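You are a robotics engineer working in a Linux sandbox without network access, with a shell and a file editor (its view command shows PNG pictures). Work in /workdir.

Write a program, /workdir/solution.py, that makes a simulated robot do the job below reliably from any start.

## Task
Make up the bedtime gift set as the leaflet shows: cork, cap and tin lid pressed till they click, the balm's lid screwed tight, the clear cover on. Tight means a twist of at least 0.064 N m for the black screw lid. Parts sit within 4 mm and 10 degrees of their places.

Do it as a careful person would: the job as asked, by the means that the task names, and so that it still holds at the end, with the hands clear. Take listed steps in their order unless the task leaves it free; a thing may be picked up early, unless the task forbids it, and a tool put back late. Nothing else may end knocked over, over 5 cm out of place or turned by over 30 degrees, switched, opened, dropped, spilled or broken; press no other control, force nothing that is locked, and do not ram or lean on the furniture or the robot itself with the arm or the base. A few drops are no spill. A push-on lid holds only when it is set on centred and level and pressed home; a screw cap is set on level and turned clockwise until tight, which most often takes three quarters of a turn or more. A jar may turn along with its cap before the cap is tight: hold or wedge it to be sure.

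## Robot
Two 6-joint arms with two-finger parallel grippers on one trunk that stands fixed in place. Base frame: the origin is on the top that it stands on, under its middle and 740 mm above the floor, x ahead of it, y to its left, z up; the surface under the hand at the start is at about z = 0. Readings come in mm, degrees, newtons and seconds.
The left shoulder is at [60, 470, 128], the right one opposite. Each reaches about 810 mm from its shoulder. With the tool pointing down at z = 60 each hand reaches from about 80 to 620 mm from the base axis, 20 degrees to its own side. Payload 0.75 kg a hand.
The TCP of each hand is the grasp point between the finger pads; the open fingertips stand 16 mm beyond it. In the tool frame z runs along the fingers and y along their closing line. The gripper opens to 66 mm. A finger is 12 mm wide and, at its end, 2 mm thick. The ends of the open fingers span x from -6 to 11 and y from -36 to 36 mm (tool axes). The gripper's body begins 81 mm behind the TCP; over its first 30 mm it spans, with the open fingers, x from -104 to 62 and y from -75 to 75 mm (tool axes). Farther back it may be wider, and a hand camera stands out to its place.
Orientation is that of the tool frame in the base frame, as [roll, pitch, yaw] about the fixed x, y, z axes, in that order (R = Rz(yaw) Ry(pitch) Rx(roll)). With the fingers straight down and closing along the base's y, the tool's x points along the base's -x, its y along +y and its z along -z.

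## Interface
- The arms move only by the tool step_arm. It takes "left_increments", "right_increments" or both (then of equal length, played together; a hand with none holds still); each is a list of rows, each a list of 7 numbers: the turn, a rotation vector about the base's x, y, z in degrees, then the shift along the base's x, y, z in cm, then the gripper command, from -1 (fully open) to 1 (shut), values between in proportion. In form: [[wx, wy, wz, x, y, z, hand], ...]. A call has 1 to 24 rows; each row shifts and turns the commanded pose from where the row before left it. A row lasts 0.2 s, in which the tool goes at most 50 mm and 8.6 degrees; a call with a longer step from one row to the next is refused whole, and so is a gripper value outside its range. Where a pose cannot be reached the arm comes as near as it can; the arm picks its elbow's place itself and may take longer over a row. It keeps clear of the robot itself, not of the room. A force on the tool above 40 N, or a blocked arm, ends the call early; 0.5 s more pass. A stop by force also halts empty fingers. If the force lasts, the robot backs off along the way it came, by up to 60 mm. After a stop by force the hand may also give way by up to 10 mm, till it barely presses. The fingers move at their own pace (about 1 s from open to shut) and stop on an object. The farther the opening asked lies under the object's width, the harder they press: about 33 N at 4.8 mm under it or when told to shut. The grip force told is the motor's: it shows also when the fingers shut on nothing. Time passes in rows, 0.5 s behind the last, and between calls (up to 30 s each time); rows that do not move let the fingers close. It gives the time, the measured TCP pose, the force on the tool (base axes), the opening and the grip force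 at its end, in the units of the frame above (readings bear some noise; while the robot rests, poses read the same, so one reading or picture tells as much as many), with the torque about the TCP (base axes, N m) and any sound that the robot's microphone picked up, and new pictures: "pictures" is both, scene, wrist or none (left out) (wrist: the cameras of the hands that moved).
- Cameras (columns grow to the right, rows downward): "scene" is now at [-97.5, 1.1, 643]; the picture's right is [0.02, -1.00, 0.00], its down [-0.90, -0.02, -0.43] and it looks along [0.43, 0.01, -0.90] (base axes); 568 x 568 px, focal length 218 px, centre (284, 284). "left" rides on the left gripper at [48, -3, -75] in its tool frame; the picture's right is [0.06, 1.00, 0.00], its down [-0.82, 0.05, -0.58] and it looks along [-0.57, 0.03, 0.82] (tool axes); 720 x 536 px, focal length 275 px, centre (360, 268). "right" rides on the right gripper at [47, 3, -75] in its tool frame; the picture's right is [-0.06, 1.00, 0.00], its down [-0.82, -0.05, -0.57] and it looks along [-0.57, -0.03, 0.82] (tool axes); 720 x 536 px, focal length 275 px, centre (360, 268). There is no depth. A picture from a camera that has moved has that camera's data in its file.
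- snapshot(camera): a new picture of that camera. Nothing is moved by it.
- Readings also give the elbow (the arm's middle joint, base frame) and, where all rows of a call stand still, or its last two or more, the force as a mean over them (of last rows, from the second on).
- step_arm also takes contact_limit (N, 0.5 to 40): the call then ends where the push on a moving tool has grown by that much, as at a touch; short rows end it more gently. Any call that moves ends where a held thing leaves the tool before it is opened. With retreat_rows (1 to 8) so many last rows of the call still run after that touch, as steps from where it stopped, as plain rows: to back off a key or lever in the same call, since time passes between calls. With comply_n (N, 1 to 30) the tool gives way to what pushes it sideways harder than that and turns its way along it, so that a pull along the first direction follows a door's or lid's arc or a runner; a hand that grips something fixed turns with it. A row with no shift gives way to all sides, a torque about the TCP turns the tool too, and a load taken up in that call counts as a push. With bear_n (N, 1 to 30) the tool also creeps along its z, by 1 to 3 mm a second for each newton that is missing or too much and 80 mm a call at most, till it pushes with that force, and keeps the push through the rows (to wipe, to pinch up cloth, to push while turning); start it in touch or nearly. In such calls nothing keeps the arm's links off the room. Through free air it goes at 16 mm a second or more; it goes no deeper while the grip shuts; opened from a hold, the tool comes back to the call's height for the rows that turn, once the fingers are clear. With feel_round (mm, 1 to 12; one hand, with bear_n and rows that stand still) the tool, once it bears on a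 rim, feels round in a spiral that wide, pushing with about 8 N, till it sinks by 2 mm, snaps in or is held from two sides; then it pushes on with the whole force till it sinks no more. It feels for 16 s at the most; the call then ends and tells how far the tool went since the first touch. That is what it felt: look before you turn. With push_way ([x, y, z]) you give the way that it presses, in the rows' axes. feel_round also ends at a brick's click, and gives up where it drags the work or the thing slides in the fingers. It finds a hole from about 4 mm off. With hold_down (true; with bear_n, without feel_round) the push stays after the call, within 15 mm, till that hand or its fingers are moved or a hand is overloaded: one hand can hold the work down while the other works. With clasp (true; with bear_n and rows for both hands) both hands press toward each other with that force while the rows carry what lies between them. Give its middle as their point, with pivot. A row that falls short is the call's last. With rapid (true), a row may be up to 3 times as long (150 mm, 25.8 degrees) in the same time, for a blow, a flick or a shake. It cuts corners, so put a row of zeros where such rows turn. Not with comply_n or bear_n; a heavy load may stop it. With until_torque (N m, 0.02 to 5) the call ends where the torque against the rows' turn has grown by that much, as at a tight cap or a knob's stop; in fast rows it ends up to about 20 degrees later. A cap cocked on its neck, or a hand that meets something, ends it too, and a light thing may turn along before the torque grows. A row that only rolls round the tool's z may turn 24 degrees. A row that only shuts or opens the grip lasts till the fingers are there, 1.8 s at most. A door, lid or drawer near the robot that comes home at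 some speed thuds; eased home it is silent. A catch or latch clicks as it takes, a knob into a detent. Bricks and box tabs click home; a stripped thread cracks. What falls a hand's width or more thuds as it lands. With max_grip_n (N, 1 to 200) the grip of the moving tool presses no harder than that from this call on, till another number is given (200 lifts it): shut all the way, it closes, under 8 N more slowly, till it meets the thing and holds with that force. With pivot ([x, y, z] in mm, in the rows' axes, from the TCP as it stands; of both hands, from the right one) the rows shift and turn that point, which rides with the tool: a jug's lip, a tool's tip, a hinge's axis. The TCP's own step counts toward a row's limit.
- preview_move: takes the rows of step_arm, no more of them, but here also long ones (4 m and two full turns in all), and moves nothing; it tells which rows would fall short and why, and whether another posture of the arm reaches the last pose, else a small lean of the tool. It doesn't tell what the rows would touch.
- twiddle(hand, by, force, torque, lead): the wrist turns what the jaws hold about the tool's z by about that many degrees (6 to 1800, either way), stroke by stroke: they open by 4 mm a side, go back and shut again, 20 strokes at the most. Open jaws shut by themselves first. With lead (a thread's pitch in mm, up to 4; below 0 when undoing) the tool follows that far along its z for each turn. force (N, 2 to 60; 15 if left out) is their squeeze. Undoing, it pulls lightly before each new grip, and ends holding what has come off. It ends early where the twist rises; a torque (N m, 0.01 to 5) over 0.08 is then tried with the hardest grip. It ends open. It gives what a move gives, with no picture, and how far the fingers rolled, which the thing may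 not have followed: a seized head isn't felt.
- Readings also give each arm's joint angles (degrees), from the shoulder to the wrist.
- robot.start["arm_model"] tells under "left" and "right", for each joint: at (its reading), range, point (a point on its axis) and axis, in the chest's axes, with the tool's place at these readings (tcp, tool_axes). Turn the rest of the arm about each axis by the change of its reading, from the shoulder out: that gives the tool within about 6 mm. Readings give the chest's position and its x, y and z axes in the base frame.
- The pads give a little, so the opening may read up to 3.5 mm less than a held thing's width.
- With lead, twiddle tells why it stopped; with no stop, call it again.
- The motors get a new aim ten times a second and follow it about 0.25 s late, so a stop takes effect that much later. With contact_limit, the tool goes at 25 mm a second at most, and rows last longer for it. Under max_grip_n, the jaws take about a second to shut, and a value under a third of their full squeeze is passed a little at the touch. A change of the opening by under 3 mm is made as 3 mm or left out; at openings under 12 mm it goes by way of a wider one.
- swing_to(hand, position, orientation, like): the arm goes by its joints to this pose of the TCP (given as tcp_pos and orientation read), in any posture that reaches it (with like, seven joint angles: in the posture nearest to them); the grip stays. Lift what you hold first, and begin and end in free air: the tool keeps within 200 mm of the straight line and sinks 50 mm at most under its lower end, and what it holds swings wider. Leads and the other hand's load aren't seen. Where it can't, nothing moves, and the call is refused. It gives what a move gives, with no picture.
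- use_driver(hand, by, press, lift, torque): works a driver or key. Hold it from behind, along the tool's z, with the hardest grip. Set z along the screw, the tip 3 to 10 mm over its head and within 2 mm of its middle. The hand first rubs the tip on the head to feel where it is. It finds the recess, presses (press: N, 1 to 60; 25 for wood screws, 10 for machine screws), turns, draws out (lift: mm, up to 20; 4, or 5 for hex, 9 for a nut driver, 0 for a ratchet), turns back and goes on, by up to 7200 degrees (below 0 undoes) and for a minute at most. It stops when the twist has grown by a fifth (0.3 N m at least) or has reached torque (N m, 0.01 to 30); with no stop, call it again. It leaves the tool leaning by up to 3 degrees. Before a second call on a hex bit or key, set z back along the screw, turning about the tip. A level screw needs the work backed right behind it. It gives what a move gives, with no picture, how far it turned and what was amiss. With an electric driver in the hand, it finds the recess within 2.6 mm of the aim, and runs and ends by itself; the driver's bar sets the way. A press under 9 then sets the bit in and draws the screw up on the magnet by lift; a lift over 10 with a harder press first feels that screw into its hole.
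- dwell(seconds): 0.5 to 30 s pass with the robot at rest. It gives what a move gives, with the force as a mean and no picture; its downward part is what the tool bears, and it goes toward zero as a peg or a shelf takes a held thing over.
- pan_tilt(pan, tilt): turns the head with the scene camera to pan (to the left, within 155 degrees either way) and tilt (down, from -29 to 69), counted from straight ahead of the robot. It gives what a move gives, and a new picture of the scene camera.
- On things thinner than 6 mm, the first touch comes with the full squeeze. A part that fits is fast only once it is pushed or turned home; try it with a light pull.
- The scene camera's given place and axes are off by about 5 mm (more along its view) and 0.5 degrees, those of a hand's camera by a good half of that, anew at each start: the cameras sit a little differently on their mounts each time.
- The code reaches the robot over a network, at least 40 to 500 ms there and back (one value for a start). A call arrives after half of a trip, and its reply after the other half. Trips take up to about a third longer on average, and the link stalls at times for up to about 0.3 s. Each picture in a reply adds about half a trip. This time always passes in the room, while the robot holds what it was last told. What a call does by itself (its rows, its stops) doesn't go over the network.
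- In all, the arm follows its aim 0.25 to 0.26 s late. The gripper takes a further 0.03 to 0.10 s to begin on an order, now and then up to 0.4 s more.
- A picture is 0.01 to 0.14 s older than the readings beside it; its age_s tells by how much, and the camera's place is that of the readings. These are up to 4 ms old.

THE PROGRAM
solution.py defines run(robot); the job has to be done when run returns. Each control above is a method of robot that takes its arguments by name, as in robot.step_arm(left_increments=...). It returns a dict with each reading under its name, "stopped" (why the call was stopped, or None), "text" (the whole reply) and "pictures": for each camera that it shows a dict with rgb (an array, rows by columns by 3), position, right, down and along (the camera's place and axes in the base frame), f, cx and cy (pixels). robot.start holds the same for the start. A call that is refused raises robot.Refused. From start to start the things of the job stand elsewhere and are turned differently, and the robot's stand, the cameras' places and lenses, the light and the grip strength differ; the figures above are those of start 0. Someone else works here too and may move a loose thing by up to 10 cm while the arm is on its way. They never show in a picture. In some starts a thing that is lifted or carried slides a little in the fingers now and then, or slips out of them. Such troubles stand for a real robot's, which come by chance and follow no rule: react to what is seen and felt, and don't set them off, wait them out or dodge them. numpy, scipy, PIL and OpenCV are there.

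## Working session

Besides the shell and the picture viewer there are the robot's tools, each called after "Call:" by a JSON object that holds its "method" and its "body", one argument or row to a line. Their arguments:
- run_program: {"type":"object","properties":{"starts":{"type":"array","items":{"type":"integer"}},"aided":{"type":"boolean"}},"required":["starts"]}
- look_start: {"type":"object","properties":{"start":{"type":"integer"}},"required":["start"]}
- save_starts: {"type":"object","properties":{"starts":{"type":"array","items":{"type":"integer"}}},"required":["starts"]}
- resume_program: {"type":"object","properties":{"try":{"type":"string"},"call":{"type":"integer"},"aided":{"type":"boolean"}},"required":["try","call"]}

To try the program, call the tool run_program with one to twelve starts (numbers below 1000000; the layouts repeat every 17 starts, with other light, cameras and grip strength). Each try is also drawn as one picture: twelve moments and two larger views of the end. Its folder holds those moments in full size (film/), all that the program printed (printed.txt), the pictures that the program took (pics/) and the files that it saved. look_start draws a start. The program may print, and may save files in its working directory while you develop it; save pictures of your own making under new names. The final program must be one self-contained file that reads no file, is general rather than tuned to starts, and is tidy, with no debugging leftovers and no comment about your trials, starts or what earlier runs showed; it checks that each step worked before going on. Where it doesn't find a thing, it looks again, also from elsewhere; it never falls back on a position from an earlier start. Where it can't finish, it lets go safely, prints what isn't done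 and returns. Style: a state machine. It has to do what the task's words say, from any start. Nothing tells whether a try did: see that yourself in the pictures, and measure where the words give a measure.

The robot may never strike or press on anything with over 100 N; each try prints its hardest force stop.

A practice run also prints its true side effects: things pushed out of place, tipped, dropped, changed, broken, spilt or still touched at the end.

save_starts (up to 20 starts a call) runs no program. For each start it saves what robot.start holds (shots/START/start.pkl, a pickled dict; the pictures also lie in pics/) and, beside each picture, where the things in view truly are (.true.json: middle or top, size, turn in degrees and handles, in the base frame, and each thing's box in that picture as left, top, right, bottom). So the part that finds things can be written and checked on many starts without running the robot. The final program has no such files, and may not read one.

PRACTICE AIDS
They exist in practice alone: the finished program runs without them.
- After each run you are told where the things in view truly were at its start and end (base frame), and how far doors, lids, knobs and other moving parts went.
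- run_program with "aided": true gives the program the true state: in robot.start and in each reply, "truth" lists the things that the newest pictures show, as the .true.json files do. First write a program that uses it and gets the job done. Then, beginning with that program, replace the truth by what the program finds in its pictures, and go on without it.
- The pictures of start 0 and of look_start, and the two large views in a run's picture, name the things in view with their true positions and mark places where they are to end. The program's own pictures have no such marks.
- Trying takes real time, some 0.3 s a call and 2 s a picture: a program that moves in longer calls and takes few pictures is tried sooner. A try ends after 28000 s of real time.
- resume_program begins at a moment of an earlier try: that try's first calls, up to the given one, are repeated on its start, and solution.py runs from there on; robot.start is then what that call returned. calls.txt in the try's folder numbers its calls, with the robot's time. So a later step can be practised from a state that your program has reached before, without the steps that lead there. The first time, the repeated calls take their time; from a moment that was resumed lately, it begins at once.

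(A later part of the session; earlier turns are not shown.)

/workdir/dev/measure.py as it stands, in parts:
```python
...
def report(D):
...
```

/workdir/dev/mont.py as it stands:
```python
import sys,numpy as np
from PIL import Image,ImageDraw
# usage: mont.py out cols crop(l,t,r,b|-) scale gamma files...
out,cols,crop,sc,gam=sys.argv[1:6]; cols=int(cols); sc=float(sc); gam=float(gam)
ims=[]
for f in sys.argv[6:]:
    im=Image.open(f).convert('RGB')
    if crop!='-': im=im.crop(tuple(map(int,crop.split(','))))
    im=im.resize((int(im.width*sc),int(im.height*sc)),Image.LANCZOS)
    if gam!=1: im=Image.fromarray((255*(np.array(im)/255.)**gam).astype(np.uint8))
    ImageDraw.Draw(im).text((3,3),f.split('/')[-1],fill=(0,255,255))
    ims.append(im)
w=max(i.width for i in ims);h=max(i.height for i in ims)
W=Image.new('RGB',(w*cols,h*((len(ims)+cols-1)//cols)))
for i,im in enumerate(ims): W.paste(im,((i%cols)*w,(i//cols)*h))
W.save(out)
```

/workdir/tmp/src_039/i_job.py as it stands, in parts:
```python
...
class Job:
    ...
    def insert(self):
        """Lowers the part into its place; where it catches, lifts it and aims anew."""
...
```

View /workdir/runs/039_start154/film.png

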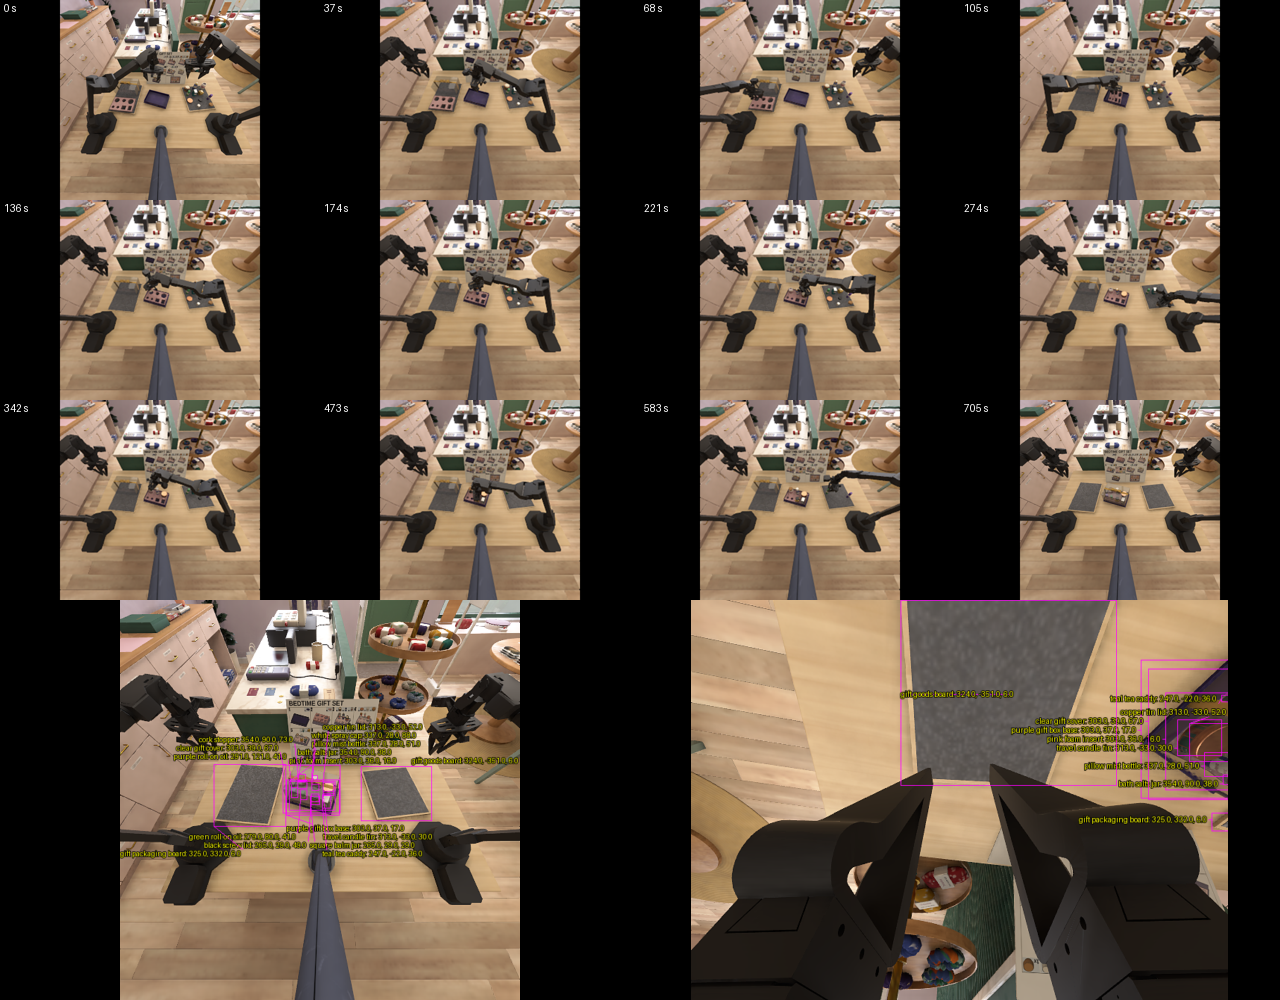

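```bash
cd /workdir && cat > tmp/m39.py <<'E'
import sys; sys.path.insert(0,'dev')
from measure import report
report({
144:"246 -61 -73 245 -60 -73 256 12 -73 277 -48 -73 294 -112 -75 188 2 -72 200 -39 -73 217 -88 -73 233 -140 -73 247 -61 -73",
145:"253 -52 -99 253 -53 -99 294 7 -98 287 -57 -99 273 -120 -99 229 28 -100 222 -13 -99 215 -66 -102 207 -119 -99 254 -54 -99",
146:"238 0 -110 238 -1 -111 290 51 -112 270 -10 -112 244 -70 -111 231 84 -102 215 44 -111 199 -6 -112 179 -57 -111 237 2 -110",
147:"277 -49 -89 277 -49 -89 306 17 -88 311 -46 -88 308 -111 -87 240 27 -88 240 -16 -88 242 -68 -90 244 -122 -89 279 -51 -89",
148:"306 -11 -97 307 -10 -97 346 51 -93 340 -13 -96 329 -77 -96 280 70 -95 274 27 -96 270 -25 -99 263 -79 -97 308 -13 -97",
149:"258 57 -77 259 58 -77 276 128 -78 292 67 -77 302 2 -78 207 125 -78 216 83 -78 229 31 -78 240 -22 -78 258 55 -77",
150:"253 -88 -88 252 -89 -88 282 -22 -88 287 -85 -88 285 -151 -89 213 -14 -89 214 -56 -88 218 -109 -91 220 -163 -89 255 -89 -88",
151:"244 -79 -109 244 -78 -109 295 -25 -106 277 -86 -108 252 -146 -108 232 7 -102 219 -35 -109 205 -84 -108 188 -135 -109 245 -81 -109",
152:"313 -62 -68 313 -61 -68 317 12 -69 344 -47 -67 363 -109 -69 251 -4 -69 266 -43 -68 287 -91 -71 306 -142 -69 311 -64 -68",
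153:"300 -75 -83 300 -75 -84 323 -6 -75 334 -69 -73 338 -134 -74 255 -4 -74 260 -46 -75 267 -98 -86 274 -151 -84 302 -75 -83",
154:"303 37 -108 303 36 -108 354 90 -108 337 28 -108 313 -33 -109 291 121 -106 279 80 -108 265 29 -17 247 -22 -108 303 39 -108",
155:"287 -65 -98 286 -66 -98 326 -6 -98 320 -68 -98 307 -132 -99 260 15 -99 254 -27 -98 248 -80 -100 240 -133 -98 288 -66 -98",
})
E
python3 tmp/m39.py; cat src/h_plan.py; cat src/d_parts.py
```

```text
144 goods vs foam 2.0, vs box 1.8 mm; yaw 2 deg; foam 1.4, cover 1.0 mm
145 goods vs foam 1.7, vs box 1.7 mm; yaw 3 deg; foam 1.0, cover 2.2 mm
146 goods vs foam 1.6, vs box 1.8 mm; yaw 8 deg; foam 1.0, cover 2.2 mm
147 goods vs foam 1.5, vs box 1.5 mm; yaw 2 deg; foam 0.0, cover 2.8 mm
148 goods vs foam 1.3, vs box 1.8 mm; yaw 4 deg; foam 1.4, cover 2.8 mm
149 goods vs foam 2.1, vs box 3.1 mm; yaw 1 deg; foam 1.4, cover 2.0 mm
150 goods vs foam 1.4, vs box 1.1 mm; yaw 3 deg; foam 1.4, cover 2.2 mm
151 goods vs foam 2.1, vs box 2.7 mm; yaw 7 deg; foam 1.0, cover 2.2 mm
152 goods vs foam 1.9, vs box 2.3 mm; yaw 3 deg; foam 1.0, cover 2.8 mm
153 goods vs foam 1.7, vs box 1.1 mm; yaw 10 deg; foam 0.0, cover 2.0 mm
154 goods vs foam 1.5, vs box 1.4 mm; yaw 89 deg; foam 1.0, cover 2.0 mm
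155 goods vs foam 1.3, vs box 2.3 mm; yaw 2 deg; foam 1.4, cover 1.4 mm


# ---------------------------------------------------------------- choosing grips and ways

PAD = 2.3  # the middle of the finger pads, along the tool's x
TRUNK = 75  # how far a leaning hand keeps from the robot's middle
ALL_ROUND = range(-180, 180, 15)
SQUARE = (0, 90, 180, -90)


class Fit:
    """Where a part belongs, and how it is held on its way there.

    It ends at place on its host, which it first meets entry mm above that. The fingers close on
    the point, depth mm beyond the TCP, with at most force newtons; widths gives the part's width for
    each yaw that the hand may have. closure names the state that makes a lid fast. way lists heights
    over the place, each with the part's shift along its x and its tilt about its y there.
    """

    def __init__(self, host, place, entry, point, widths, depth=10.0, force=HARDEST, closure=None,
                 way=((0, 0, 0),)):
        self.host, self.place, self.entry = host, shift(*place), entry
        self.point, self.depth, self.force = point, depth, force
        self.widths = widths if isinstance(widths, dict) else dict.fromkeys(ALL_ROUND, widths)
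        self.soft, self.closure, self.way = force < HARDEST, closure, np.array(way)

    def sidestep(self, height):
        aside, tilt = (np.interp(height, self.way[:, 0], column) for column in self.way.T[1:])
        return shift(aside, 0, 0) @ turn("y", tilt)


def in_foam(name, height, widths):
    return Fit("foam", (*HOLES[name], 0), FOAM_TOP, (0, 0, height), widths)


def on_top(host, place, entry, height, width, closure="press", **options):
    return Fit(host, (0, 0, place), entry, (0, 0, height), width, 12.5, closure=closure, **options)


# The leaflet's steps, in their order.
FITS = {
    # Its near edge goes in first and is drawn against the wall, which squares it.
    "foam": Fit("box", (0, 0, FLOOR), BOX_TOP - FLOOR + 9, (32.5, 31.5, 10.5), {2.5: 24.7, -177.5: 24.7},
                force=12, way=((0, -3, 0), (15, -4, -3), (27, -3, -8), (30, 4, -8))),
    "salts jar": in_foam("salts jar", 36, 42),
    "mist bottle": in_foam("mist bottle", 48, 32),
    "candle tin": in_foam("candle tin", 32, 50),
    "tin lid": on_top("candle tin", 40, 8, 7.5, 52),
    "spray cap": on_top("mist bottle", 70, 12.3, 13, 25),
    "cork": on_top("salts jar", 56.7, 7.3, 14, 35, force=11),
    "balm jar": in_foam("balm jar", 31, dict.fromkeys(SQUARE, 36)),
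    "tea caddy": in_foam("tea caddy", 42, {0: 28, 180: 28, 90: 40, -90: 40}),
    "screw lid": on_top("balm jar", 37.2, 7.3, 7.5, 34, "screw"),
    "green roll-on": in_foam("green roll-on", 52, 21.5),
    "purple roll-on": in_foam("purple roll-on", 52, 21.5),
    "cover": Fit("box", (0, 0, FLOOR), BOX_TOP - FLOOR, (0, 0, 110.5), {90: 20, -90: 20}),
}


def raised(pose, height):
    return shift(0, 0, height) @ pose


def underside(shape):
    """Points that stand for the shape when it is carried over other things."""
    low, high = shape.corners.min(0), shape.corners.max(0)
    if shape.radius < 40:
        return shape.corners
    return np.array([(x, y, 0) for x in np.linspace(low[0], high[0], 9)
                     for y in np.linspace(low[1], high[1], 13)])


class Plan:
    """How a part is taken.

    hold is the hand's pose on the part, with the fingers closing on the point. spin is the part's yaw
    in its place. A part that is in the way or has fallen over is taken to the spot instead; stood tells
    that it is set back on its foot there.
    """

    def __init__(self, arm, part, hold, point, width, spin=0.0, spot=None, stood=False):
        self.arm, self.part, self.hold, self.point, self.width = arm, part, hold, point, width
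        self.spin, self.spot, self.stood = spin, spot, stood
        self.opening = opening_for(width)


def opening_for(width):
    return min(width + 17, WIDEST)


def tried(shunned, arm, hold):
    """How often about this hold has gone wrong."""
    return sum(plan.arm is arm and norm(motion(hold, plan.hold)[3:]) < 0.3 for plan in shunned)


def plan_transfer(world, arm, part, shunned, spot=None):
    """This arm's best way to bring the part to its place, or to the spot; None if there is none."""
    fit = FITS[part.name]
    terrain = world.terrain(part)
    seat = world.parts[fit.host].pose() @ fit.place if spot is None else spot
    turning = fit.closure == "screw"
    options = []
    for yaw, width in fit.widths.items():
        for lean in (0,) if turning else (0, 7, 14, 21, 28, 35, -7, -14, -21, -28):
            hold = (upright(*fit.point, yaw) @ turn("y", -lean) @ DOWN
                    @ shift(0 if turning else -PAD, 0, -fit.depth))
            pick = part.pose() @ hold
            at_pick = terrain.room(apply(pick, hand_points(opening_for(width))))
            if not at_pick or arm.chain.stretch(raised(pick, 90)) > 0.985:
                continue
            failures = tried(shunned, arm, hold)
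            slant = max(abs(lean), np.degrees(np.arccos(min(1, -pick[2, 2]))))
            for spin in wrap(np.arange(0, 360, part.shape.period or 15)) if spot is None else (0,):
                place = seat @ turn("z", spin) @ hold
                stretch = arm.chain.stretch(raised(place, min(fit.entry, 28) + 40))
                at_place = stretch < 0.985 and terrain.room(apply(place, hand_points(width + 8)))
                if at_place:
                    label_astray = (fit.host == "foam") * (5 * (spin != 0) + abs(spin) / 45)
                    cost = (slant / 7 + 12 / at_pick + 12 / at_place + 60 * max(0, stretch - 0.94)
                            + 0.7 * (awkward(arm, pick) + awkward(arm, place)) + label_astray + 3 * failures)
                    options.append((cost, pick, place, Plan(arm, part, hold, fit.point, width, spin, spot)))
    for _, pick, place, plan in sorted(options, key=lambda option: option[0])[:80]:
        if all(arm.solve(pose, margin=10) is not None for pose in (pick, place)):
            note("plan", arm.side, part.name, "cost", _, "yaw", yaw_of(pick @ DOWN), yaw_of(place @ DOWN), "lean", tilt_of(pick @ DOWN), "spin", plan.spin, "stretch", arm.chain.stretch(place))  #D
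            return plan
    return None


def plan_clearing(world, arm, crowded, shunned):
    """A way to set one of the crowded part's neighbours farther off; None if there is none."""
    def apart(position):
        return norm(position[:2] - crowded.pose()[:2, 3])

    near = [part for part in world.present() if part.name in FITS and part is not crowded and not part.parent
            and part.shape.lying is None and part.shape.radius < 50 and apart(part.pose()[:, 3]) < 115]
    for part in sorted(near, key=lambda p: apart(p.pose()[:, 3]) - p.shape.height / 2):
        spots = [spot for spot in world.free_spots(world.terrain(part), 40) if apart(spot) > 140]
        for spot in sorted(spots, key=lambda at: norm(at - part.pose()[:3, 3]))[:9:2]:
            plan = plan_transfer(world, arm, part, shunned, upright(*spot, yaw_of(part.pose())))
            if plan:
                return plan
    return None


def plan_righting(world, arm, part, shunned):
    """A way to take a fallen part aslant and stand it on a free spot; None if there is none.

    If the hand cannot lean far enough where the part lies, the plan first lays it where the hand can:
    taken by its sides wherever they are free, or else by its ends.
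    """
    terrain, lying = world.terrain(part), part.shape.lying
    neck, (length, width, _) = apply(lying, FITS[part.name].point), np.ptp(part.shape.corners, axis=0)
    spots = sorted(world.free_spots(terrain, part.shape.radius), key=lambda at: norm(at - arm.chain.shoulder))
    spots = [upright(*spot, facing) for spot in spots[:48:2] for facing in range(0, 360, 30)]

    def hold_at(point, yaw, lean):
        return upright(*point, yaw) @ turn("y", lean) @ DOWN @ shift(-PAD, 0, -12)

    def strain(pose, across):
        """Grows with a tight place and a twisted wrist; infinite where the hand cannot go."""
        points = apply(pose, hand_points(opening_for(across)))
        room = terrain.room(points) * (np.linalg.norm(points[:, :2], axis=1).min() > TRUNK)
        q = arm.solve(pose, margin=10) if room and arm.chain.stretch(raised(pose, 120)) < 0.985 else None
        if q is None or q[4] < 0.35 or abs(q[3]) > 1.1:
            return np.inf
        return 12 / room + 3 * abs(q[3]) + abs(q[ROLL]) / 3

    def best(point, across, holds, stood):
        options = []
        for hold in (hold_at(point, yaw, lean) for yaw, lean in holds):
            at_pick = strain(part.pose() @ hold, across) + 3 * tried(shunned, arm, hold)
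            for spot in spots if at_pick < np.inf else ():
                cost = at_pick + strain(spot @ inv(lying) @ hold if stood else spot @ hold, across)
                options.append((cost, Plan(arm, part, hold, point, across, spot=spot, stood=stood)))
        cost, plan = min(options, key=lambda option: option[0], default=(np.inf, None))
        if cost < np.inf: note("righting", arm.side, stood, cost, point, across, deg6(gap(plan.spot, np.eye(4))), tilt_of(plan.hold @ DOWN), np.degrees(arm.solve(part.pose() @ plan.hold)), np.degrees(arm.solve(plan.spot @ (inv(lying) if stood else np.eye(4)) @ plan.hold)))  #D
        return plan if cost < np.inf else None

    plan = best(neck, width, [(yaw, sign * lean) for yaw, sign in ((0, 1), (180, -1)) for lean in (30, 38, 46)], True)
    if not plan:
        ease = [strain(spot @ hold_at(neck, 180, -38), width) for spot in spots]
        spots = [spot for spot, cost in zip(spots, ease) if cost < max(4, min(ease) + 1)]
    grips = [(x, width, (0, 180)) for x in (neck[0], 0, -neck[0])] + [(0, length, (90, -90))]
    for x, across, yaws in grips:
        if not plan and across < WIDEST - 5:
            plan = best((x, 0, neck[2]), across, [(yaw, lean) for yaw in yaws for lean in range(-45, 46, 15)], False)
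    return plan


def awkward(arm, pose):
    """0 with the hand's camera on the side of the shoulder, 2 with it on the far side."""
    out = pose[:2, 3] - arm.chain.shoulder[:2]
    return 1 + pose[:2, 0] @ out / norm(out) / max(norm(pose[:2, 0]), 0.3)


def overlook(arm, spot, height):
    """A pose from which the hand's camera sees that spot."""
    x, y = out = np.asarray(spot[:2]) - arm.chain.shoulder[:2]
    at = arm.chain.shoulder[:2] + out * np.clip(norm(out), 230, 540) / norm(out)
    return within_reach(arm, upright(*at, height, np.degrees(np.arctan2(y, x))) @ DOWN)


def within_reach(arm, pose):
    """The pose, with the fingers leaning outward if the arm is too short otherwise."""
    out = np.r_[pose[:2, 3] - arm.chain.shoulder[:2], 0]
    lean = np.r_[0, 0, 0, np.cross(out, (0, 0, 1)) / norm(out) * np.radians(2)]
    for _ in range(25):
        if arm.chain.stretch(pose) < 0.988:
            break
        pose = nudge(pose, lean)
    return pose


def route(world, arm, goal):
    """Poses that lead up, over everything in the way and down to the goal."""
    start, end = arm.pose(), arm.solve(goal)
    if end is None:
        raise Trouble(f"the {arm.side} arm cannot reach where it has to go")
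    first, last = (q + arm.joints.error_at(q) for q in (arm.q, end))
    way = gap(goal, start)
    turned = max(norm(way[3:]), abs((last - first)[[0, 5]] @ (1, -1)) if abs(last[5] - first[5]) > 2 else 0)
    count = int(max(norm(way[:2]) / 36, np.degrees(turned) / 7)) + 1
    shares = np.array([0] + eased(count))
    poses = [frame(arm.chain.forward(first + (last - first) * s)[0][:3, :3], start[:3, 3] + way[:3] * s)
             for s in shares]
    points = hand_points(round(max(arm.width, arm.opening)))
    if arm.load:
        points = np.vstack([points, apply(arm.load.value, underside(arm.load.shape))])
    terrain = world.terrain(arm.load)
    needed = np.array([p[2, 3] + max(0, 16 - terrain.headroom(apply(p, points), 18)) for p in poses])
    heights = np.minimum(np.maximum.accumulate(needed), np.maximum.accumulate(needed[::-1])[::-1])
    padded = np.pad(heights, 1, mode="edge")
    heights = np.maximum(heights, np.maximum(padded[:-2], padded[2:]) - 12)
    heights = np.max(heights[:, None] - 30 * np.abs(np.subtract.outer(*[np.arange(len(poses))] * 2)), axis=0)
    over = [within_reach(arm, raised(p, h - p[2, 3])) for p, h in zip(poses, heights)]
    up = arm.line(start, over[0], 22) if heights[0] > start[2, 3] + 2 else []
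    down = arm.line(over[-1], goal, 22) if heights[-1] > goal[2, 3] + 2 else [goal]
    return up + over[1:] + down


# ---------------------------------------------------------------- the parts of the set

def slab(colour, a, b, low, high, x=0.0, y=0.0):
    return Solid(np.vstack([oblong(a, b, z, x, y) for z in (low, high)]), colour)


def posts(a, b, low, high):
    return np.stack([oblong(a, b, low), oblong(a, b, high)], axis=1)


def roll_on(colour):
    return Shape([lathe(colour, (10, 0), (11, 1), (11, 46), (10.4, 69.4), (9.8, 70))],
                 [loop(circle(10.2, 70))])


def board(a, b):
    return Shape([slab(None, a, b, 0, BOARD_TOP)], [loop(oblong(a - 16, b - 16, BOARD_TOP))],
                 period=180, bulk=[slab(None, a, b, 0, BOARD_TOP - 5)])


def clear_cover():
    """The glass shows by its edges alone; the ribbon and the bow are solid."""
    t = np.arange(16) * np.pi / 8
    out = (1 + np.cos(t)) / 2
    solids = [block("gold", 20, 18, 100.5, 121.3, 4.2), slab("gold", 16.2, 211, 101.4, 101.9)]
    for s in (1, -1):
        solids.append(slab("gold", 16.2, 0.5, 0, 101.9, y=s * 105.4))
        solids.append(Solid(np.vstack([
            np.c_[k * (6.8 + 5.6 * out), s * (6 + 38.2 * out), 112.3 + 7.5 * np.sin(t)]
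            for k in (1, -1)]), "gold"))
    return Shape(solids, [loop(oblong(140, 209.6, 101.5)), posts(140, 209.6, 0, 101.5)],
                 period=180, bulk=solids + [slab(None, 144, 214, 0, 101.5)])


FLOOR, BOX_TOP, FOAM_TOP, BOARD_TOP = 6.0, 34.0, 20.0, 12.0

# Where the leaflet has each thing, on the foam: x to the back, y to the left.
HOLES = {"salts jar": (31, 66), "mist bottle": (34, 2), "candle tin": (30, -63),
         "purple roll-on": (-37, 76), "green roll-on": (-37, 33),
         "balm jar": (-35, -19), "tea caddy": (-35, -73)}

SHAPES = {
    "box": Shape(
        [slab(None, 148, 218, 0, FLOOR)]
        + [slab(None, 3.1, 206.4, 0, BOX_TOP, x=s * 66.65) for s in (1, -1)]
        + [slab(None, 136.4, 3.1, 0, BOX_TOP, y=s * 101.65) for s in (1, -1)],
        [loop(oblong(148, 218, z)) for z in (0, FLOOR)]
        + [loop(oblong(a, a + 70, z)) for a in (136.4, 130.2) for z in (FLOOR, BOX_TOP)]
        + [posts(136.4, 206.4, FLOOR, BOX_TOP)], period=180),
    "foam": Shape(
        [slab(None, 128, 198, 0, FOAM_TOP)],
        [loop(oblong(128, 198, z)) for z in (0, FOAM_TOP)]
        + [loop(circle(r, FOAM_TOP, *HOLES[name])) for name, r in (
            ("salts jar", 21.6), ("mist bottle", 16.6), ("candle tin", 25.6),
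            ("purple roll-on", 11.7), ("green roll-on", 11.7))]
        + [loop(oblong(37.5, 37.5, FOAM_TOP, *HOLES["balm jar"])),
           loop(oblong(41.5, 29.5, FOAM_TOP, *HOLES["tea caddy"]))], period=360),
    "cover": clear_cover(),
    "goods board": board(280, 250),
    "packaging board": board(335, 250),
    "leaflet": Shape(
        [Solid(np.vstack([oblong(1, 420, z, x) for x, z in ((-76, 0), (-73, 0), (77, 264))]), "paper")],
        period=360, bulk=[slab(None, 17, 420, 0, 29.5 * k + 25, x=17 * k - 68) for k in range(9)]),
    "salts jar": Shape([lathe("pale", (18.6, 0), (21, 2.4), (21, 51.3), (18.1, 57)),
                        lathe("pale", (18.1, 57), (18.1, 64))], [loop(circle(14.25, 64))]),
    "mist bottle": Shape([lathe("blue", (13.5, 0), (16, 2.5), (16, 66), (11.5, 72.4)),
                          lathe("gold", (9.1, 72.4), (9.1, 82.3)),
                          lathe(None, (6, 82.3), (6, 90))], [loop(circle(6.1, 90))]),
    "candle tin": Shape([lathe("copper", (23.3, 0), (25, 1.7), (25, 41.3)),
                         lathe("copper", (23.1, 41.3), (23.1, 48))], [loop(circle(22.2, 48))]),
    "purple roll-on": roll_on("purple"),
    "green roll-on": roll_on("green"),
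    "balm jar": Shape([block("yellow", 36, 36, 0, 37.2, 3.4),
                       lathe("yellow", (13.7, 37.2), (13.7, 44.5))],
                      [loop(circle(11.4, 44.5))], period=90),
    "tea caddy": Shape([block("teal", 40, 28, 0, 56, 1.5), block("metal", 39.8, 28.8, 52, 59.8, 2)],
                       [loop(oblong(37.4, 25, 60, r=1)), loop(oblong(40, 28, 50, r=1.5))]
                       + [loop(oblong(20.5, 23.3, x)[:, ::-1] + (0, 0, 32.65)) for x in (20, -20)], period=180),
    "cork": Shape([lathe("cork", (13.5, 0), (13.7, 7.3)), lathe("cork", (18.1, 7.3), (18.2, 19), (16.6, 20.4))],
                  [loop(circle(18.2, 19)), loop(circle(16.6, 20.4))]),
    "spray cap": Shape([lathe("white", (12.5, 0), (12.5, 24), (11.5, 25))]),
    "tin lid": Shape([lathe("copper", (25.8, 0), (25.8, 6.5), (25.2, 12.7))], [loop(circle(25.15, 12.7))]),
    "screw lid": Shape([lathe("black", (16.9, 0), (16.9, 12), (16.5, 13))], [loop(circle(16.5, 13))]),
}

WOOD = np.float32([198, 164, 123])  # the table's red, green and blue in an even light

# The ranges of hue (degrees), saturation and brightness in that light.
COLOURS = {
    "purple": ((235, 320), (0.2, 1), (0, 1)), "blue": ((200, 250), (0.15, 1), (0, 1)),
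    "teal": ((150, 205), (0.2, 1), (0, 1)), "green": ((80, 155), (0.2, 1), (0, 1)),
    "yellow": ((33, 60), (0.45, 1), (0, 1)), "brown": ((22, 40), (0.47, 1), (0, 0.9)),
    "copper": ((8, 28), (0.42, 1), (0, 1)), "pink": ((-20, 22), (0.12, 0.55), (0.3, 1)),
    "white": ((0, 360), (0, 0.28), (0.45, 1)), "grey": ((0, 360), (0, 0.3), (0, 0.48)),
    "wood": ((20, 60), (0.12, 1), (0.35, 1)),
}

# The colours that a thing shows, that of its sides first, and their least share of it.
# Large and tall things come first.
TINTS = {
    "box": (("purple",), 0.3), "packaging board": (("grey",), 0.2), "goods board": (("grey",), 0.3),
    "leaflet": (("white", "pink"), 0.3), "foam": (("pink",), 0.3), "cover": (("yellow", "brown"), 0.6),
    "mist bottle": (("blue",), 0.15), "green roll-on": (("green",), 0.3),
    "purple roll-on": (("purple",), 0.3), "salts jar": (("white", "pink"), 0.5),
    "tea caddy": (("teal", "white"), 0.5), "candle tin": (("copper", "white", "green"), 0.5),
    "balm jar": (("yellow",), 0.15), "spray cap": (("white",), 0.35), "cork": (("brown",), 0.55),
    "tin lid": (("copper",), 0.6), "screw lid": (("grey",), 0.6),
}


@lru_cache(maxsize=None)
def fingers(opening):
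    """The fingers, in the tool frame, with the edges of them that the hand's camera sees."""
    blade = [(7, 0, 17.06), (-2, 0, 17.06), (7, 2.3, 17.06), (-2, 2.3, 17.06),
             (8.3, 0.4, 13), (8.3, 3.95, 13), (-3.8, 0.4, 13), (-3.8, 3.95, 13),
             (16, 4.1, -25), (16, 20.3, -25), (-17.5, 20.3, -25),
             (-24.7, 6.1, -45), (-24.7, 29, -45), (19, 6.1, -45), (19, 29, -45)]
    root = [(x, y, z) for x in (-31, 22) for y in (5, 60) for z in (-40, -81)]
    lines = [[(5.6, -0.07, 17.06), (-0.6, -0.07, 17.06)],
             [(8.3, 3.95, 13), (16, 20.31, -25)], [(-3.79, 0.39, 13), (-24.67, 6.11, -45)]]
    sides = [lambda p, s=s: (np.array(p) + (0, opening / 2, 0)) * (1, s, 1) for s in (1, -1)]
    return Shape([Solid(side(p)) for side in sides for p in (blade, root)],
                 [side(lines) for side in sides], period=360)


class Part(Body):
    def __init__(self, name, shape):
        super().__init__()
        self.name, self.shape = name, shape
        self.looks = shape  # differs from the shape while the fingers squash it
        self.stances = [shape]  # the shapes in which it is sought
        self.trust = 0.0  # how well pictures have borne out its place; 0 if it is missing

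    def may_have_fallen(self):
        shape = SHAPES[self.name]
        if shape.radius < 30 and shape.height > 20:
            self.stances = [shape, *shape.fallen()]
```

```bash
cd /workdir && cat src/g_world.py; ls runs/039_start154/pics/*.png | xargs -n1 basename | tr '\n' ' '
```

```text
# ---------------------------------------------------------------- keeping track of the things

FOUND, SURE = 0.5, 0.85  # levels of trust
FLATS = {"packaging board": BOARD_TOP, "goods board": BOARD_TOP, "box": FLOOR, "foam": FOAM_TOP}
BOARDS = ("packaging board", "goods board")


def on_plane(mm, degrees):
    return doubt((mm, mm, 0), (0, 0, degrees))


def covers(part, points, margin=0):
    """Which points lie over or under the part, grown by the margin."""
    local = apply(inv(part.pose()), points)[..., :2]
    if not part.shape.period:
        return np.linalg.norm(local, axis=-1) < part.shape.radius + margin
    return (np.abs(local) < part.shape.corners[:, :2].max(0) + margin).all(-1)


def rides_on(body, other):
    return body.parent is not None and (body.parent is other or rides_on(body.parent, other))


def weight(match):
    """How far a match counts as a find: less if much of the thing is hidden."""
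    return match.merit * min(1, 0.55 + 0.6 * match.seen)


class World:
    def __init__(self, robot):
        self.robot = robot
        self.belief = Belief()
        self.arms = {side: Arm(robot, side, self.belief) for side in ("left", "right")}
        self.head = Camera()
        self.scene(robot.start).balance()
        self.parts = {name: Part(name, SHAPES[name]) for name in TINTS}

    def present(self):
        return [part for part in self.parts.values() if part.trust]

    def scene(self, reply):
        picture = reply["pictures"]["scene"]
        self.belief.put(self.head, None, camera_pose(picture), doubt((5, 5, 8), 0.5))
        return View(picture, self.head)

    def blockers(self, view, *left_out):
        eye = view.camera.pose()
        things = [part for part in self.present() if part.name not in BOARDS]
        things += [arm.fingers for arm in self.arms.values()]
        return ([(thing.looks, inv(thing.pose()) @ eye) for thing in things if thing not in left_out]
                + [(arm.base if arm.camera is view.camera else arm.links, eye) for arm in self.arms.values()])

    def laden(self, part):
        """The part and all that rides on it, and their shape as a whole."""
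        group = [part] + [other for other in self.present() if rides_on(other, part)]
        if len(group) == 1:
            return group, part.looks
        shapes = [member.looks.mapped(inv(part.pose()) @ member.pose()) for member in group]
        return group, Shape([solid for shape in shapes for solid in shape.solids],
                            [shape.marks for shape in shapes], 360)

    def match(self, view, part, extra=0):
        pose, covariance = self.belief.guess(part, view.camera)
        group, shape = self.laden(part) if part.name == "box" else ([part], part.looks)
        return view.match(shape, pose, covariance + extra, self.blockers(view, *group))

    def accept(self, view, part, match, slack=0.1):
        unsure = doubt(4, 1.2) if part.name in BOARDS else doubt(slack, slack)  # their twin edges deceive
        temper = np.linalg.inv(np.eye(6) + match.information @ unsure)
        self.belief.observe(part, view.camera, match.pose, temper @ match.information, temper @ match.pull)

    def fit(self, view, part, *doubts, least=0.45, slack=0.1):
        """Updates the part's pose from the view, allowing for the doubts if that fits better.

        Tells whether the part was there, or None if too little of it is in sight.
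        """
        best, extra = self.match(view, part), 0
        for wider in doubts:
            if best.merit < 0.8 and best.seen > 0.2:
                match = self.match(view, part, wider)
                if match.merit * min(1, match.seen / best.seen + 0.1) > best.merit + 0.15:
                    best, extra = match, wider
        good = best.support > least and best.seen > 0.12
        trace_fit(self, view, part, best, extra, good, least)  #D
        if good:
            self.belief.loosen(part, extra)
            self.accept(view, part, best, slack)
            return True
        return False if best.seen > 0.45 else None

    def fit_squash(self, view, part, axes, scale):
        """Finds how much a held part is narrowed and sheared along the y of these axes."""
        def merit(guess):
            part.looks = part.shape.squashed(axes, *guess)
            return self.match(view, part).merit

        best = max((np.array([scale, shear]) for shear in np.linspace(-0.2, 0.2, 9)), key=merit)
        for step in (0.02, 0.01, 0.005):
            best = max(best + step * np.array([(0, 0), (1, 0), (-1, 0), (0, 1), (0, -1)]), key=merit)
        note("squash", best, "guess", scale)  #D
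        part.looks = part.shape.squashed(axes, *best)

    def suppose_cocked(self, view, lid):
        """Lets the lid lie aslant on its neck, if the view bears that out clearly better."""
        level, middle, loose = lid.value, shift(0, 0, lid.shape.height / 2), doubt((3, 3, 5), (8, 8, 0))

        def merit(value):
            lid.value = value
            return weight(self.match(view, lid, loose)) + 0.15 * (value is level)

        if merit(level) < 0.75:
            aslant = [nudge(level @ middle, np.r_[0, 0, 4, axis]) @ inv(middle) for axis in circle(0.5, 0, n=8)]
            lid.value = max([level] + aslant, key=merit)
            self.belief.loosen(lid, loose * (lid.value is not level))
            note("cocked", lid.value is not level)  #D

    def scan(self, view, seek=True):
        """Checks the loose things near the camera, the clearest first, and seeks the doubtful ones."""
        eye = view.camera.pose()[:3, 3]
        near = [part for part in self.present() if not part.parent and part.name != "leaflet"
                and norm(part.pose()[:3, 3] - eye) < 520]
        for part in near:
            self.belief.loosen(part, on_plane(0.2, 0.1 * bool(part.shape.period)))
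        for part in [part for part in near if not self.fit(view, part, least=0.72, slack=0.2)]:
            there = self.fit(view, part, on_plane(5, 4), least=0.4 if part.name == "box" else 0.45, slack=0.3)
            if there is False:
                part.trust = 0.0
            if not there:
                near.remove(part)
        for part in near:
            part.trust += 0.3 * (part.shape.lying is None)  # a fallen part may be taken end for end
        self.search(view, [part for part in self.parts.values()
                           if seek and part.trust < SURE and not part.parent and part.name != "leaflet"])
        return near

    def search(self, view, parts):
        """Seeks the parts all over the view; a better find replaces a doubtful one."""
        for group in ([p for p in parts if p.shape.radius > 50], [p for p in parts if p.shape.radius <= 50]):
            finds = {part: self.best_place(view, part) for part in group}
            while finds:
                part = max(finds, key=lambda p: weight(finds[p][0]))
                match, place, stance = finds.pop(part)
                if weight(match) > max(FOUND, part.trust):
                    part.shape = part.looks = stance
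                    self.stand(part, place)
                    self.accept(view, part, match, 0.3)
                    part.trust = weight(match)
                    for other, (_, spot, _) in finds.items():
                        if spot is not None and norm(spot[:2, 3] - place[:2, 3]) < 40 + part.shape.radius:
                            finds[other] = self.best_place(view, other)

    def best_place(self, view, part):
        """The best match of the part in the view, with its place and its stance.

        A lying shape can borrow the straight edges of other things, so it has to win by a margin.
        """
        finds = [(*self.locate(view, part, stance), stance) for stance in part.stances]
        return max([find for find in finds if weight(find[0]) > FOUND] or finds,
                   key=lambda find: weight(find[0]) - 0.15 * (find[2].lying is not None))

    def locate(self, view, part, stance):
        group, whole = self.laden(part)
        shape, blockers = stance if len(group) == 1 else whole, self.blockers(view, *group)
        half = 45 if part.name == "leaflet" else shape.period / 2
        yaws = np.arange(-half, half, max(3, 300 / shape.radius)) if half else [0]
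        tints = TINTS[part.name] if len(group) == 1 else (("purple", "pink"), 0.15)
        if shape.lying is not None:
            tints = tints[0][:1], 0.5
        spread_of = np.sqrt(self.belief.guess(view.camera, None)[1].diagonal())
        tilt = 0.3 + np.degrees(spread_of[3:].max())
        level = doubt((30, 30, 0.5 + spread_of[:3].max()), (tilt, tilt, 20))
        base, best, place = inv(view.camera.pose()), Match(None), None
        for pose in view.sweep(shape, tints, self.spots(view, group), yaws, blockers):
            loose = view.narrowed(shape, base @ pose, level + self.askew(part, shape, pose), 2.5)
            match = view.match(shape, base @ pose, loose, blockers)
            if match.seen > 0.35 and weight(match) > weight(best):
                best, place = match, pose
        trace_search(self, view, part, best)  #D
        return best, place

    def spots(self, view, group):
        """The free places in view where the group's first part could stand."""
        size = group[0].shape.radius
        others = [other for other in self.present() if other not in group]
        flats = [other for other in others if other.name in FLATS and group[0].name not in BOARDS
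                 and other.shape.radius > size]
        levels = [0] + [flat.pose()[2, 3] + FLATS[flat.name] for flat in flats]
        found = []
        for level in {round(level) for level in levels}:
            spots = view.floor(level, 3 if size < 50 else 4)
            under = np.array([np.ones(len(spots))] + [covers(flat, spots) for flat in flats])
            found.append(spots[np.round((under.T * levels).max(1)) == level])
        spots = np.vstack(found)
        spots = spots[(np.abs(spots[:, :2] - (350, 0)) < (350 if size > 200 else 280, 600)).all(1)]
        if self.parts["box"] in flats:  # its walls look like the sides of a purple thing
            spots = spots[covers(self.parts["box"], spots, -28) | ~covers(self.parts["box"], spots, 9)]
        if self.parts["foam"] in flats:  # an empty hole looks like a dark lid
            for hole in apply(self.parts["foam"].pose(), np.array([(*hole, 0) for hole in HOLES.values()])):
                spots = spots[np.linalg.norm((spots - hole)[:, :2], axis=1) > 14]
        for other in others:
            if other not in flats and (group[0].name in BOARDS) <= (other.name in BOARDS):
                spots = spots[~covers(other, spots)]
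        return spots

    def stand(self, part, pose):
        """Sets the part down; one without a front is taken to face the way the goods board does."""
        board = self.parts["goods board"]
        if board.trust and not part.shape.period:
            pose = pose @ turn("z", yaw_of(board.pose()))
        level = doubt((30, 30, 0.4), (0.1, 0.1, 20 * bool(part.shape.period)))
        self.belief.put(part, None, pose, level + self.askew(part, part.shape, pose))

    def askew(self, part, shape, pose):
        """The added doubt of a fallen part's pose, if it lies across the edge of another thing."""
        under = (covers(other, apply(pose, shape.corners)) for other in self.present() if other is not part)
        across = shape.lying is not None and any(0 < points.mean() < 1 for points in under)
        return doubt((0, 0, 4), (0, 7, 0)) * across

    def free_spots(self, terrain, radius):
        """Level places of that radius on the table or on a board, with room round them."""
        boards = [self.parts[name] for name in BOARDS if self.parts[name].trust]
        for x, y in np.mgrid[155:471:30, -450:451:30].reshape(2, -1).T:
            ring = circle(radius, 0, x, y, n=12)
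            level = BOARD_TOP * any(covers(board, ring).all() for board in boards)
            cramped = any(norm(arm.chain.shoulder[:2] - (x, y)) < 190 for arm in self.arms.values())
            if not cramped and terrain.headroom(np.vstack([ring, (x, y, 0)]), 12) + level >= 0:
                yield np.array([x, y, level])

    def terrain(self, *left_out):
        solids = [apply(part.pose(), solid.corners) for part in self.parts.values()
                  if part.value is not None and part not in left_out for solid in part.shape.bulk]
        return Terrain(solids + [solid.corners for arm in self.arms.values() for solid in arm.base.solids])


class Terrain:
    """The height of whatever stands on the table, on a grid."""

    CELL, CORNER = 2.0, np.array([-200.0, -800.0])

    def __init__(self, solids):
        self.maps = {0: np.zeros((800, 550), np.float32)}
        for corners in sorted(solids, key=lambda c: c[:, 2].max()):
            outline = cv2.convexHull(np.int32((corners[:, :2] - self.CORNER) / self.CELL * 16))
            cv2.fillConvexPoly(self.maps[0], outline, float(corners[:, 2].max()), shift=4)

    def headroom(self, points, margin):
        """How far the points stay above everything within that margin of them."""
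        if margin not in self.maps:
            cells = 2 * round(margin / self.CELL) + 1
            disc = cv2.getStructuringElement(cv2.MORPH_ELLIPSE, (cells, cells))
            self.maps[margin] = cv2.dilate(self.maps[0], disc)
        x, y = np.clip(np.round((points[:, :2] - self.CORNER) / self.CELL), 0, (549, 799)).astype(int).T
        return (points[:, 2] - self.maps[margin][y, x]).min()

    def room(self, points):
        """The widest of a few margins that the points keep; 0 if they keep none."""
        return max([0] + [m for m in (2, 4, 8, 12) if self.headroom(points, m) > min(m, 2)])


def between(a, b, count):
    return np.linspace(np.array(a, float), np.array(b, float), count)


@lru_cache(maxsize=None)
def hand_points(opening):
    """Points on the underside of a hand, in the tool frame."""
    rails = [between(a, b, 12) for a, b in (
        ((7, 0, 17), (19, 6, -45)), ((7, 2.3, 17), (19, 29, -45)),
        ((-2, 0, 17), (-25, 6, -45)), ((-2, 2.3, 17), (-25, 29, -45)))]
    finger = np.vstack(rails + [[(x, y, -55) for x in (-25, 0, 22) for y in (15, 30, 40)]])
    finger = finger + (0, opening / 2, 0)
    body = [(x, y, -81) for x in np.linspace(-104, 62, 12) for y in np.linspace(-75, 75, 11)]
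    camera = [(x, y, -70) for x in (37, 57) for y in (-12, 12)]
    wrist = [circle(r, z, n=12) for r, z in ((65, -125), (55, -170), (55, -215))]
    return np.vstack([finger, finger * (1, -1, 1), body, camera, *wrist])
000_left.png 000_right.png 000_scene.png 006_scene.png 007_right.png 008_right.png 010_right.png 014_left.png 015_left.png 017_left.png 019_left.png 020_left.png 022_left.png 024_left.png 026_left.png 029_left.png 032_left.png 038_left.png 042_left.png 045_right.png 047_right.png 048_right.png 054_right.png 055_right.png 058_right.png 059_right.png 063_right.png 066_right.png 068_right.png 069_right.png 070_right.png 073_right.png 074_right.png 077_right.png 078_right.png 081_right.png 084_right.png 085_right.png 086_right.png 088_right.png 090_right.png 091_right.png 094_right.png 095_right.png 098_right.png 101_right.png 102_right.png 103_right.png 104_right.png 107_right.png 108_right.png 110_right.png 113_right.png 115_right.png 123_right.png 124_right.png 125_right.png 126_right.png 129_right.png 130_right.png 132_right.png 136_right.png 139_right.png 149_right.png 150_right.png 151_right.png 152_right.png 153_right.png 156_right.png 157_right.png 159_right.png 162_right.png 164_right.png 173_right.png 174_right.png 175_right.png 176_right.png 178_right.png 179_right.png 182_right.png 183_right.png 185_right.png 188_right.png 189_right.png 191_right.png 192_right.png 194_right.png 195_right.png 197_right.png 198_right.png 201_right.png 203_right.png 204_right.png 205_right.png 206_right.png 208_right.png 209_right.png 212_right.png 215_right.png 227_right.png 228_right.png 229_right.png 230_right.png 235_right.png 236_right.png 238_right.png 239_right.png 258_right.png 259_right.png 260_right.png 261_right.png 282_right.png 283_right.png 284_right.png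 285_right.png 288_right.png 289_right.png 291_right.png 292_right.png 296_right.png 298_right.png 299_right.png 301_right.png 302_right.png 304_right.png 305_right.png 307_right.png 308_right.png 310_right.png 312_right.png 315_left.png 316_left.png 317_left.png 319_left.png 320_left.png 322_left.png 323_left.png 324_left.png 325_left.png 326_left.png 327_left.png 328_left.png 331_left.png 334_left.png 
```

```bash
cd /workdir && P=runs/039_start154/pics; python3 dev/mont.py tmp/b154.png 3 - 0.6 1.0 $P/173_right.png $P/175_right.png $P/178_right.png $P/182_right.png $P/188_right.png $P/191_right.png $P/203_right.png $P/285_right.png $P/312_right.png; ls tmp | grep -i "leaf\|lf"; cat dev/rp.py
```

```text
"""replays the pictures of a tidy (untraced) run: rp.Pics(run,start)"""
exec(open('/workdir/dev/off.py').read())
import os
note=trace_fit=trace_search=trace_state=lambda *a:None
def deg6(d): return np.r_[d[:3],np.degrees(d[3:])]
def pic(f):
    p=json.load(open(f[:-3]+'json')); p['rgb']=cast(cv2.imread(f)[...,::-1].copy()); return p
CAST=np.array(eval(os.environ.get('CAST','1,1,1')))
def cast(im): return np.uint8(np.clip(im*CAST,0,255))
class Rb:
    class Refused(Exception): pass
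    def __init__(s,start):
        s.start=pickle.load(open(f'/workdir/shots/{start}/start.pkl','rb'))
        for p in s.start['pictures'].values(): p['rgb']=cast(p['rgb'])
def pose_arm(job,side,p,width=66.):
    rb=job.robot; arm=job.world.arms[side]; st=rb.start
    T0=frame(Rotation.from_euler('xyz',st[side+'_orientation'],degrees=True).as_matrix(),st[side+'_tcp_pos'])
    T=camera_pose(p)@inv(inv(T0)@camera_pose(st['pictures'][side]))
    q=wrap(arm.chain.inverse(T,arm.posture(T)),2*np.pi)
    r=dict(st); r['pictures']={side:p}; r[side+'_tcp_pos']=T[:3,3]; r[side+'_orientation']=Rotation.from_matrix(T[:3,:3]).as_euler('xyz',degrees=True)
    a=np.zeros(7); a[JOINTS]=np.degrees(q); r[side+'_joint angles']=a; r[side+'_grip_width']=width
    arm.read(r); return arm
def survey(run,start,upto=999,after=None):
    rb=Rb(start); job=Job(rb); w=job.world
    for arm in w.arms.values(): w.fit(arm.view(),arm.fingers,least=.7)
    job.glance(rb.start,'box',*BOARDS)
    for arm in w.arms.values(): w.scan(arm.view(),seek=False)
    for f in sorted(glob.glob(f'/workdir/runs/{run}/pics/*.png')):
        n,side=os.path.basename(f)[:-4].split('_'); n=int(n)
        if n==0 or n>upto: continue
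        p=pic(f)
        if side=='scene':
            for arm in w.arms.values(): arm.links=Shape([arm.base.solids[0]])
        if side=='scene': job.glance({'pictures':{'scene':p}},'leaflet','box',*BOARDS); continue
        arm=pose_arm(job,side,p); v=arm.view(); w.fit(v,arm.fingers,least=.7); w.scan(v)
        if after: after(n,job,v)
    return job
tilt_of=lambda T:np.degrees(np.arccos(np.clip(T[2,2],-1,1)))
```

View /workdir/tmp/b154.png

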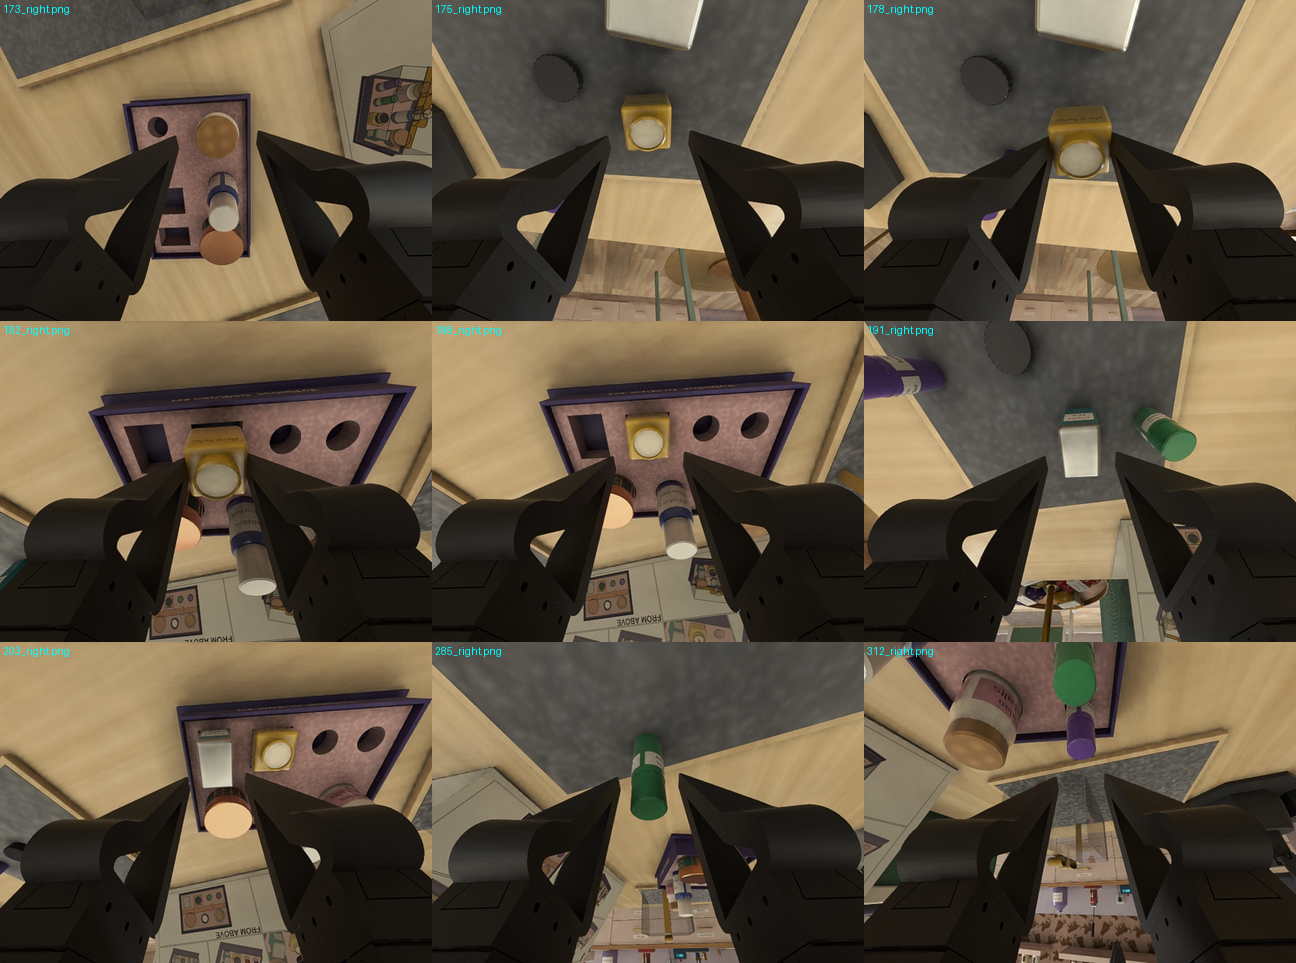

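```bash
cd /workdir && ls runs/039_start152/pics/*.png | xargs -n1 basename | tr '\n' ' ' | cut -c900-1700; echo; python3 - <<'E'
import cv2,glob,numpy as np,os
# pick, per run, the picture in which the most yellow sits between the fingers over the foam
out=[]
for s in (154,152,147,150):
    best=(0,None)
    for f in sorted(glob.glob(f'/workdir/runs/039_start{s}/pics/*_right.png')):
        im=cv2.imread(f); h=cv2.cvtColor(im,cv2.COLOR_BGR2HSV)
        y=((h[...,0]>17)&(h[...,0]<30)&(h[...,1]>150))[150:300,290:430].sum()
        p=((h[...,0]>115)&(h[...,0]<160)&(h[...,1]>60))[:150].sum()
        if p>3000 and y>best[0]: best=(y,f)
    print(s,best)
    im=cv2.imread(best[1])[130:320,260:460][::-1,::-1]
    im=cv2.resize(im,None,fx=2,fy=2,interpolation=cv2.INTER_CUBIC)
    im=np.uint8(255*(im/255)**0.75); cv2.putText(im,str(s),(5,20),0,.7,(255,255,0),2); out.append(im)
cv2.imwrite('/workdir/tmp/b.png',np.hstack(out))
E
```

```text
_right.png 151_right.png 152_right.png 154_right.png 155_right.png 157_right.png 158_right.png 161_right.png 162_right.png 166_right.png 168_right.png 177_right.png 178_right.png 179_right.png 181_right.png 182_right.png 185_right.png 186_right.png 188_right.png 189_right.png 193_right.png 195_right.png 196_right.png 197_right.png 198_right.png 200_right.png 202_right.png 204_right.png 205_right.png 208_right.png 210_right.png 212_right.png 213_right.png 214_right.png 217_right.png 218_right.png 220_right.png 225_right.png 236_right.png 238_right.png 239_right.png 240_right.png 259_right.png 260_right.png 261_right.png 262_right.png 279_right.png 280_right.png 281_right.png 283_right.png 285_right.png 286_right.png 288_right.png 289_right.png 296_right.png 299_right.png 300_right.png 301_ri

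154 (np.int64(6463), '/workdir/runs/039_start154/pics/179_right.png')
152 (np.int64(6336), '/workdir/runs/039_start152/pics/186_right.png')
147 (np.int64(5937), '/workdir/runs/039_start147/pics/165_right.png')
150 (np.int64(6050), '/workdir/runs/039_start150/pics/191_right.png')
```

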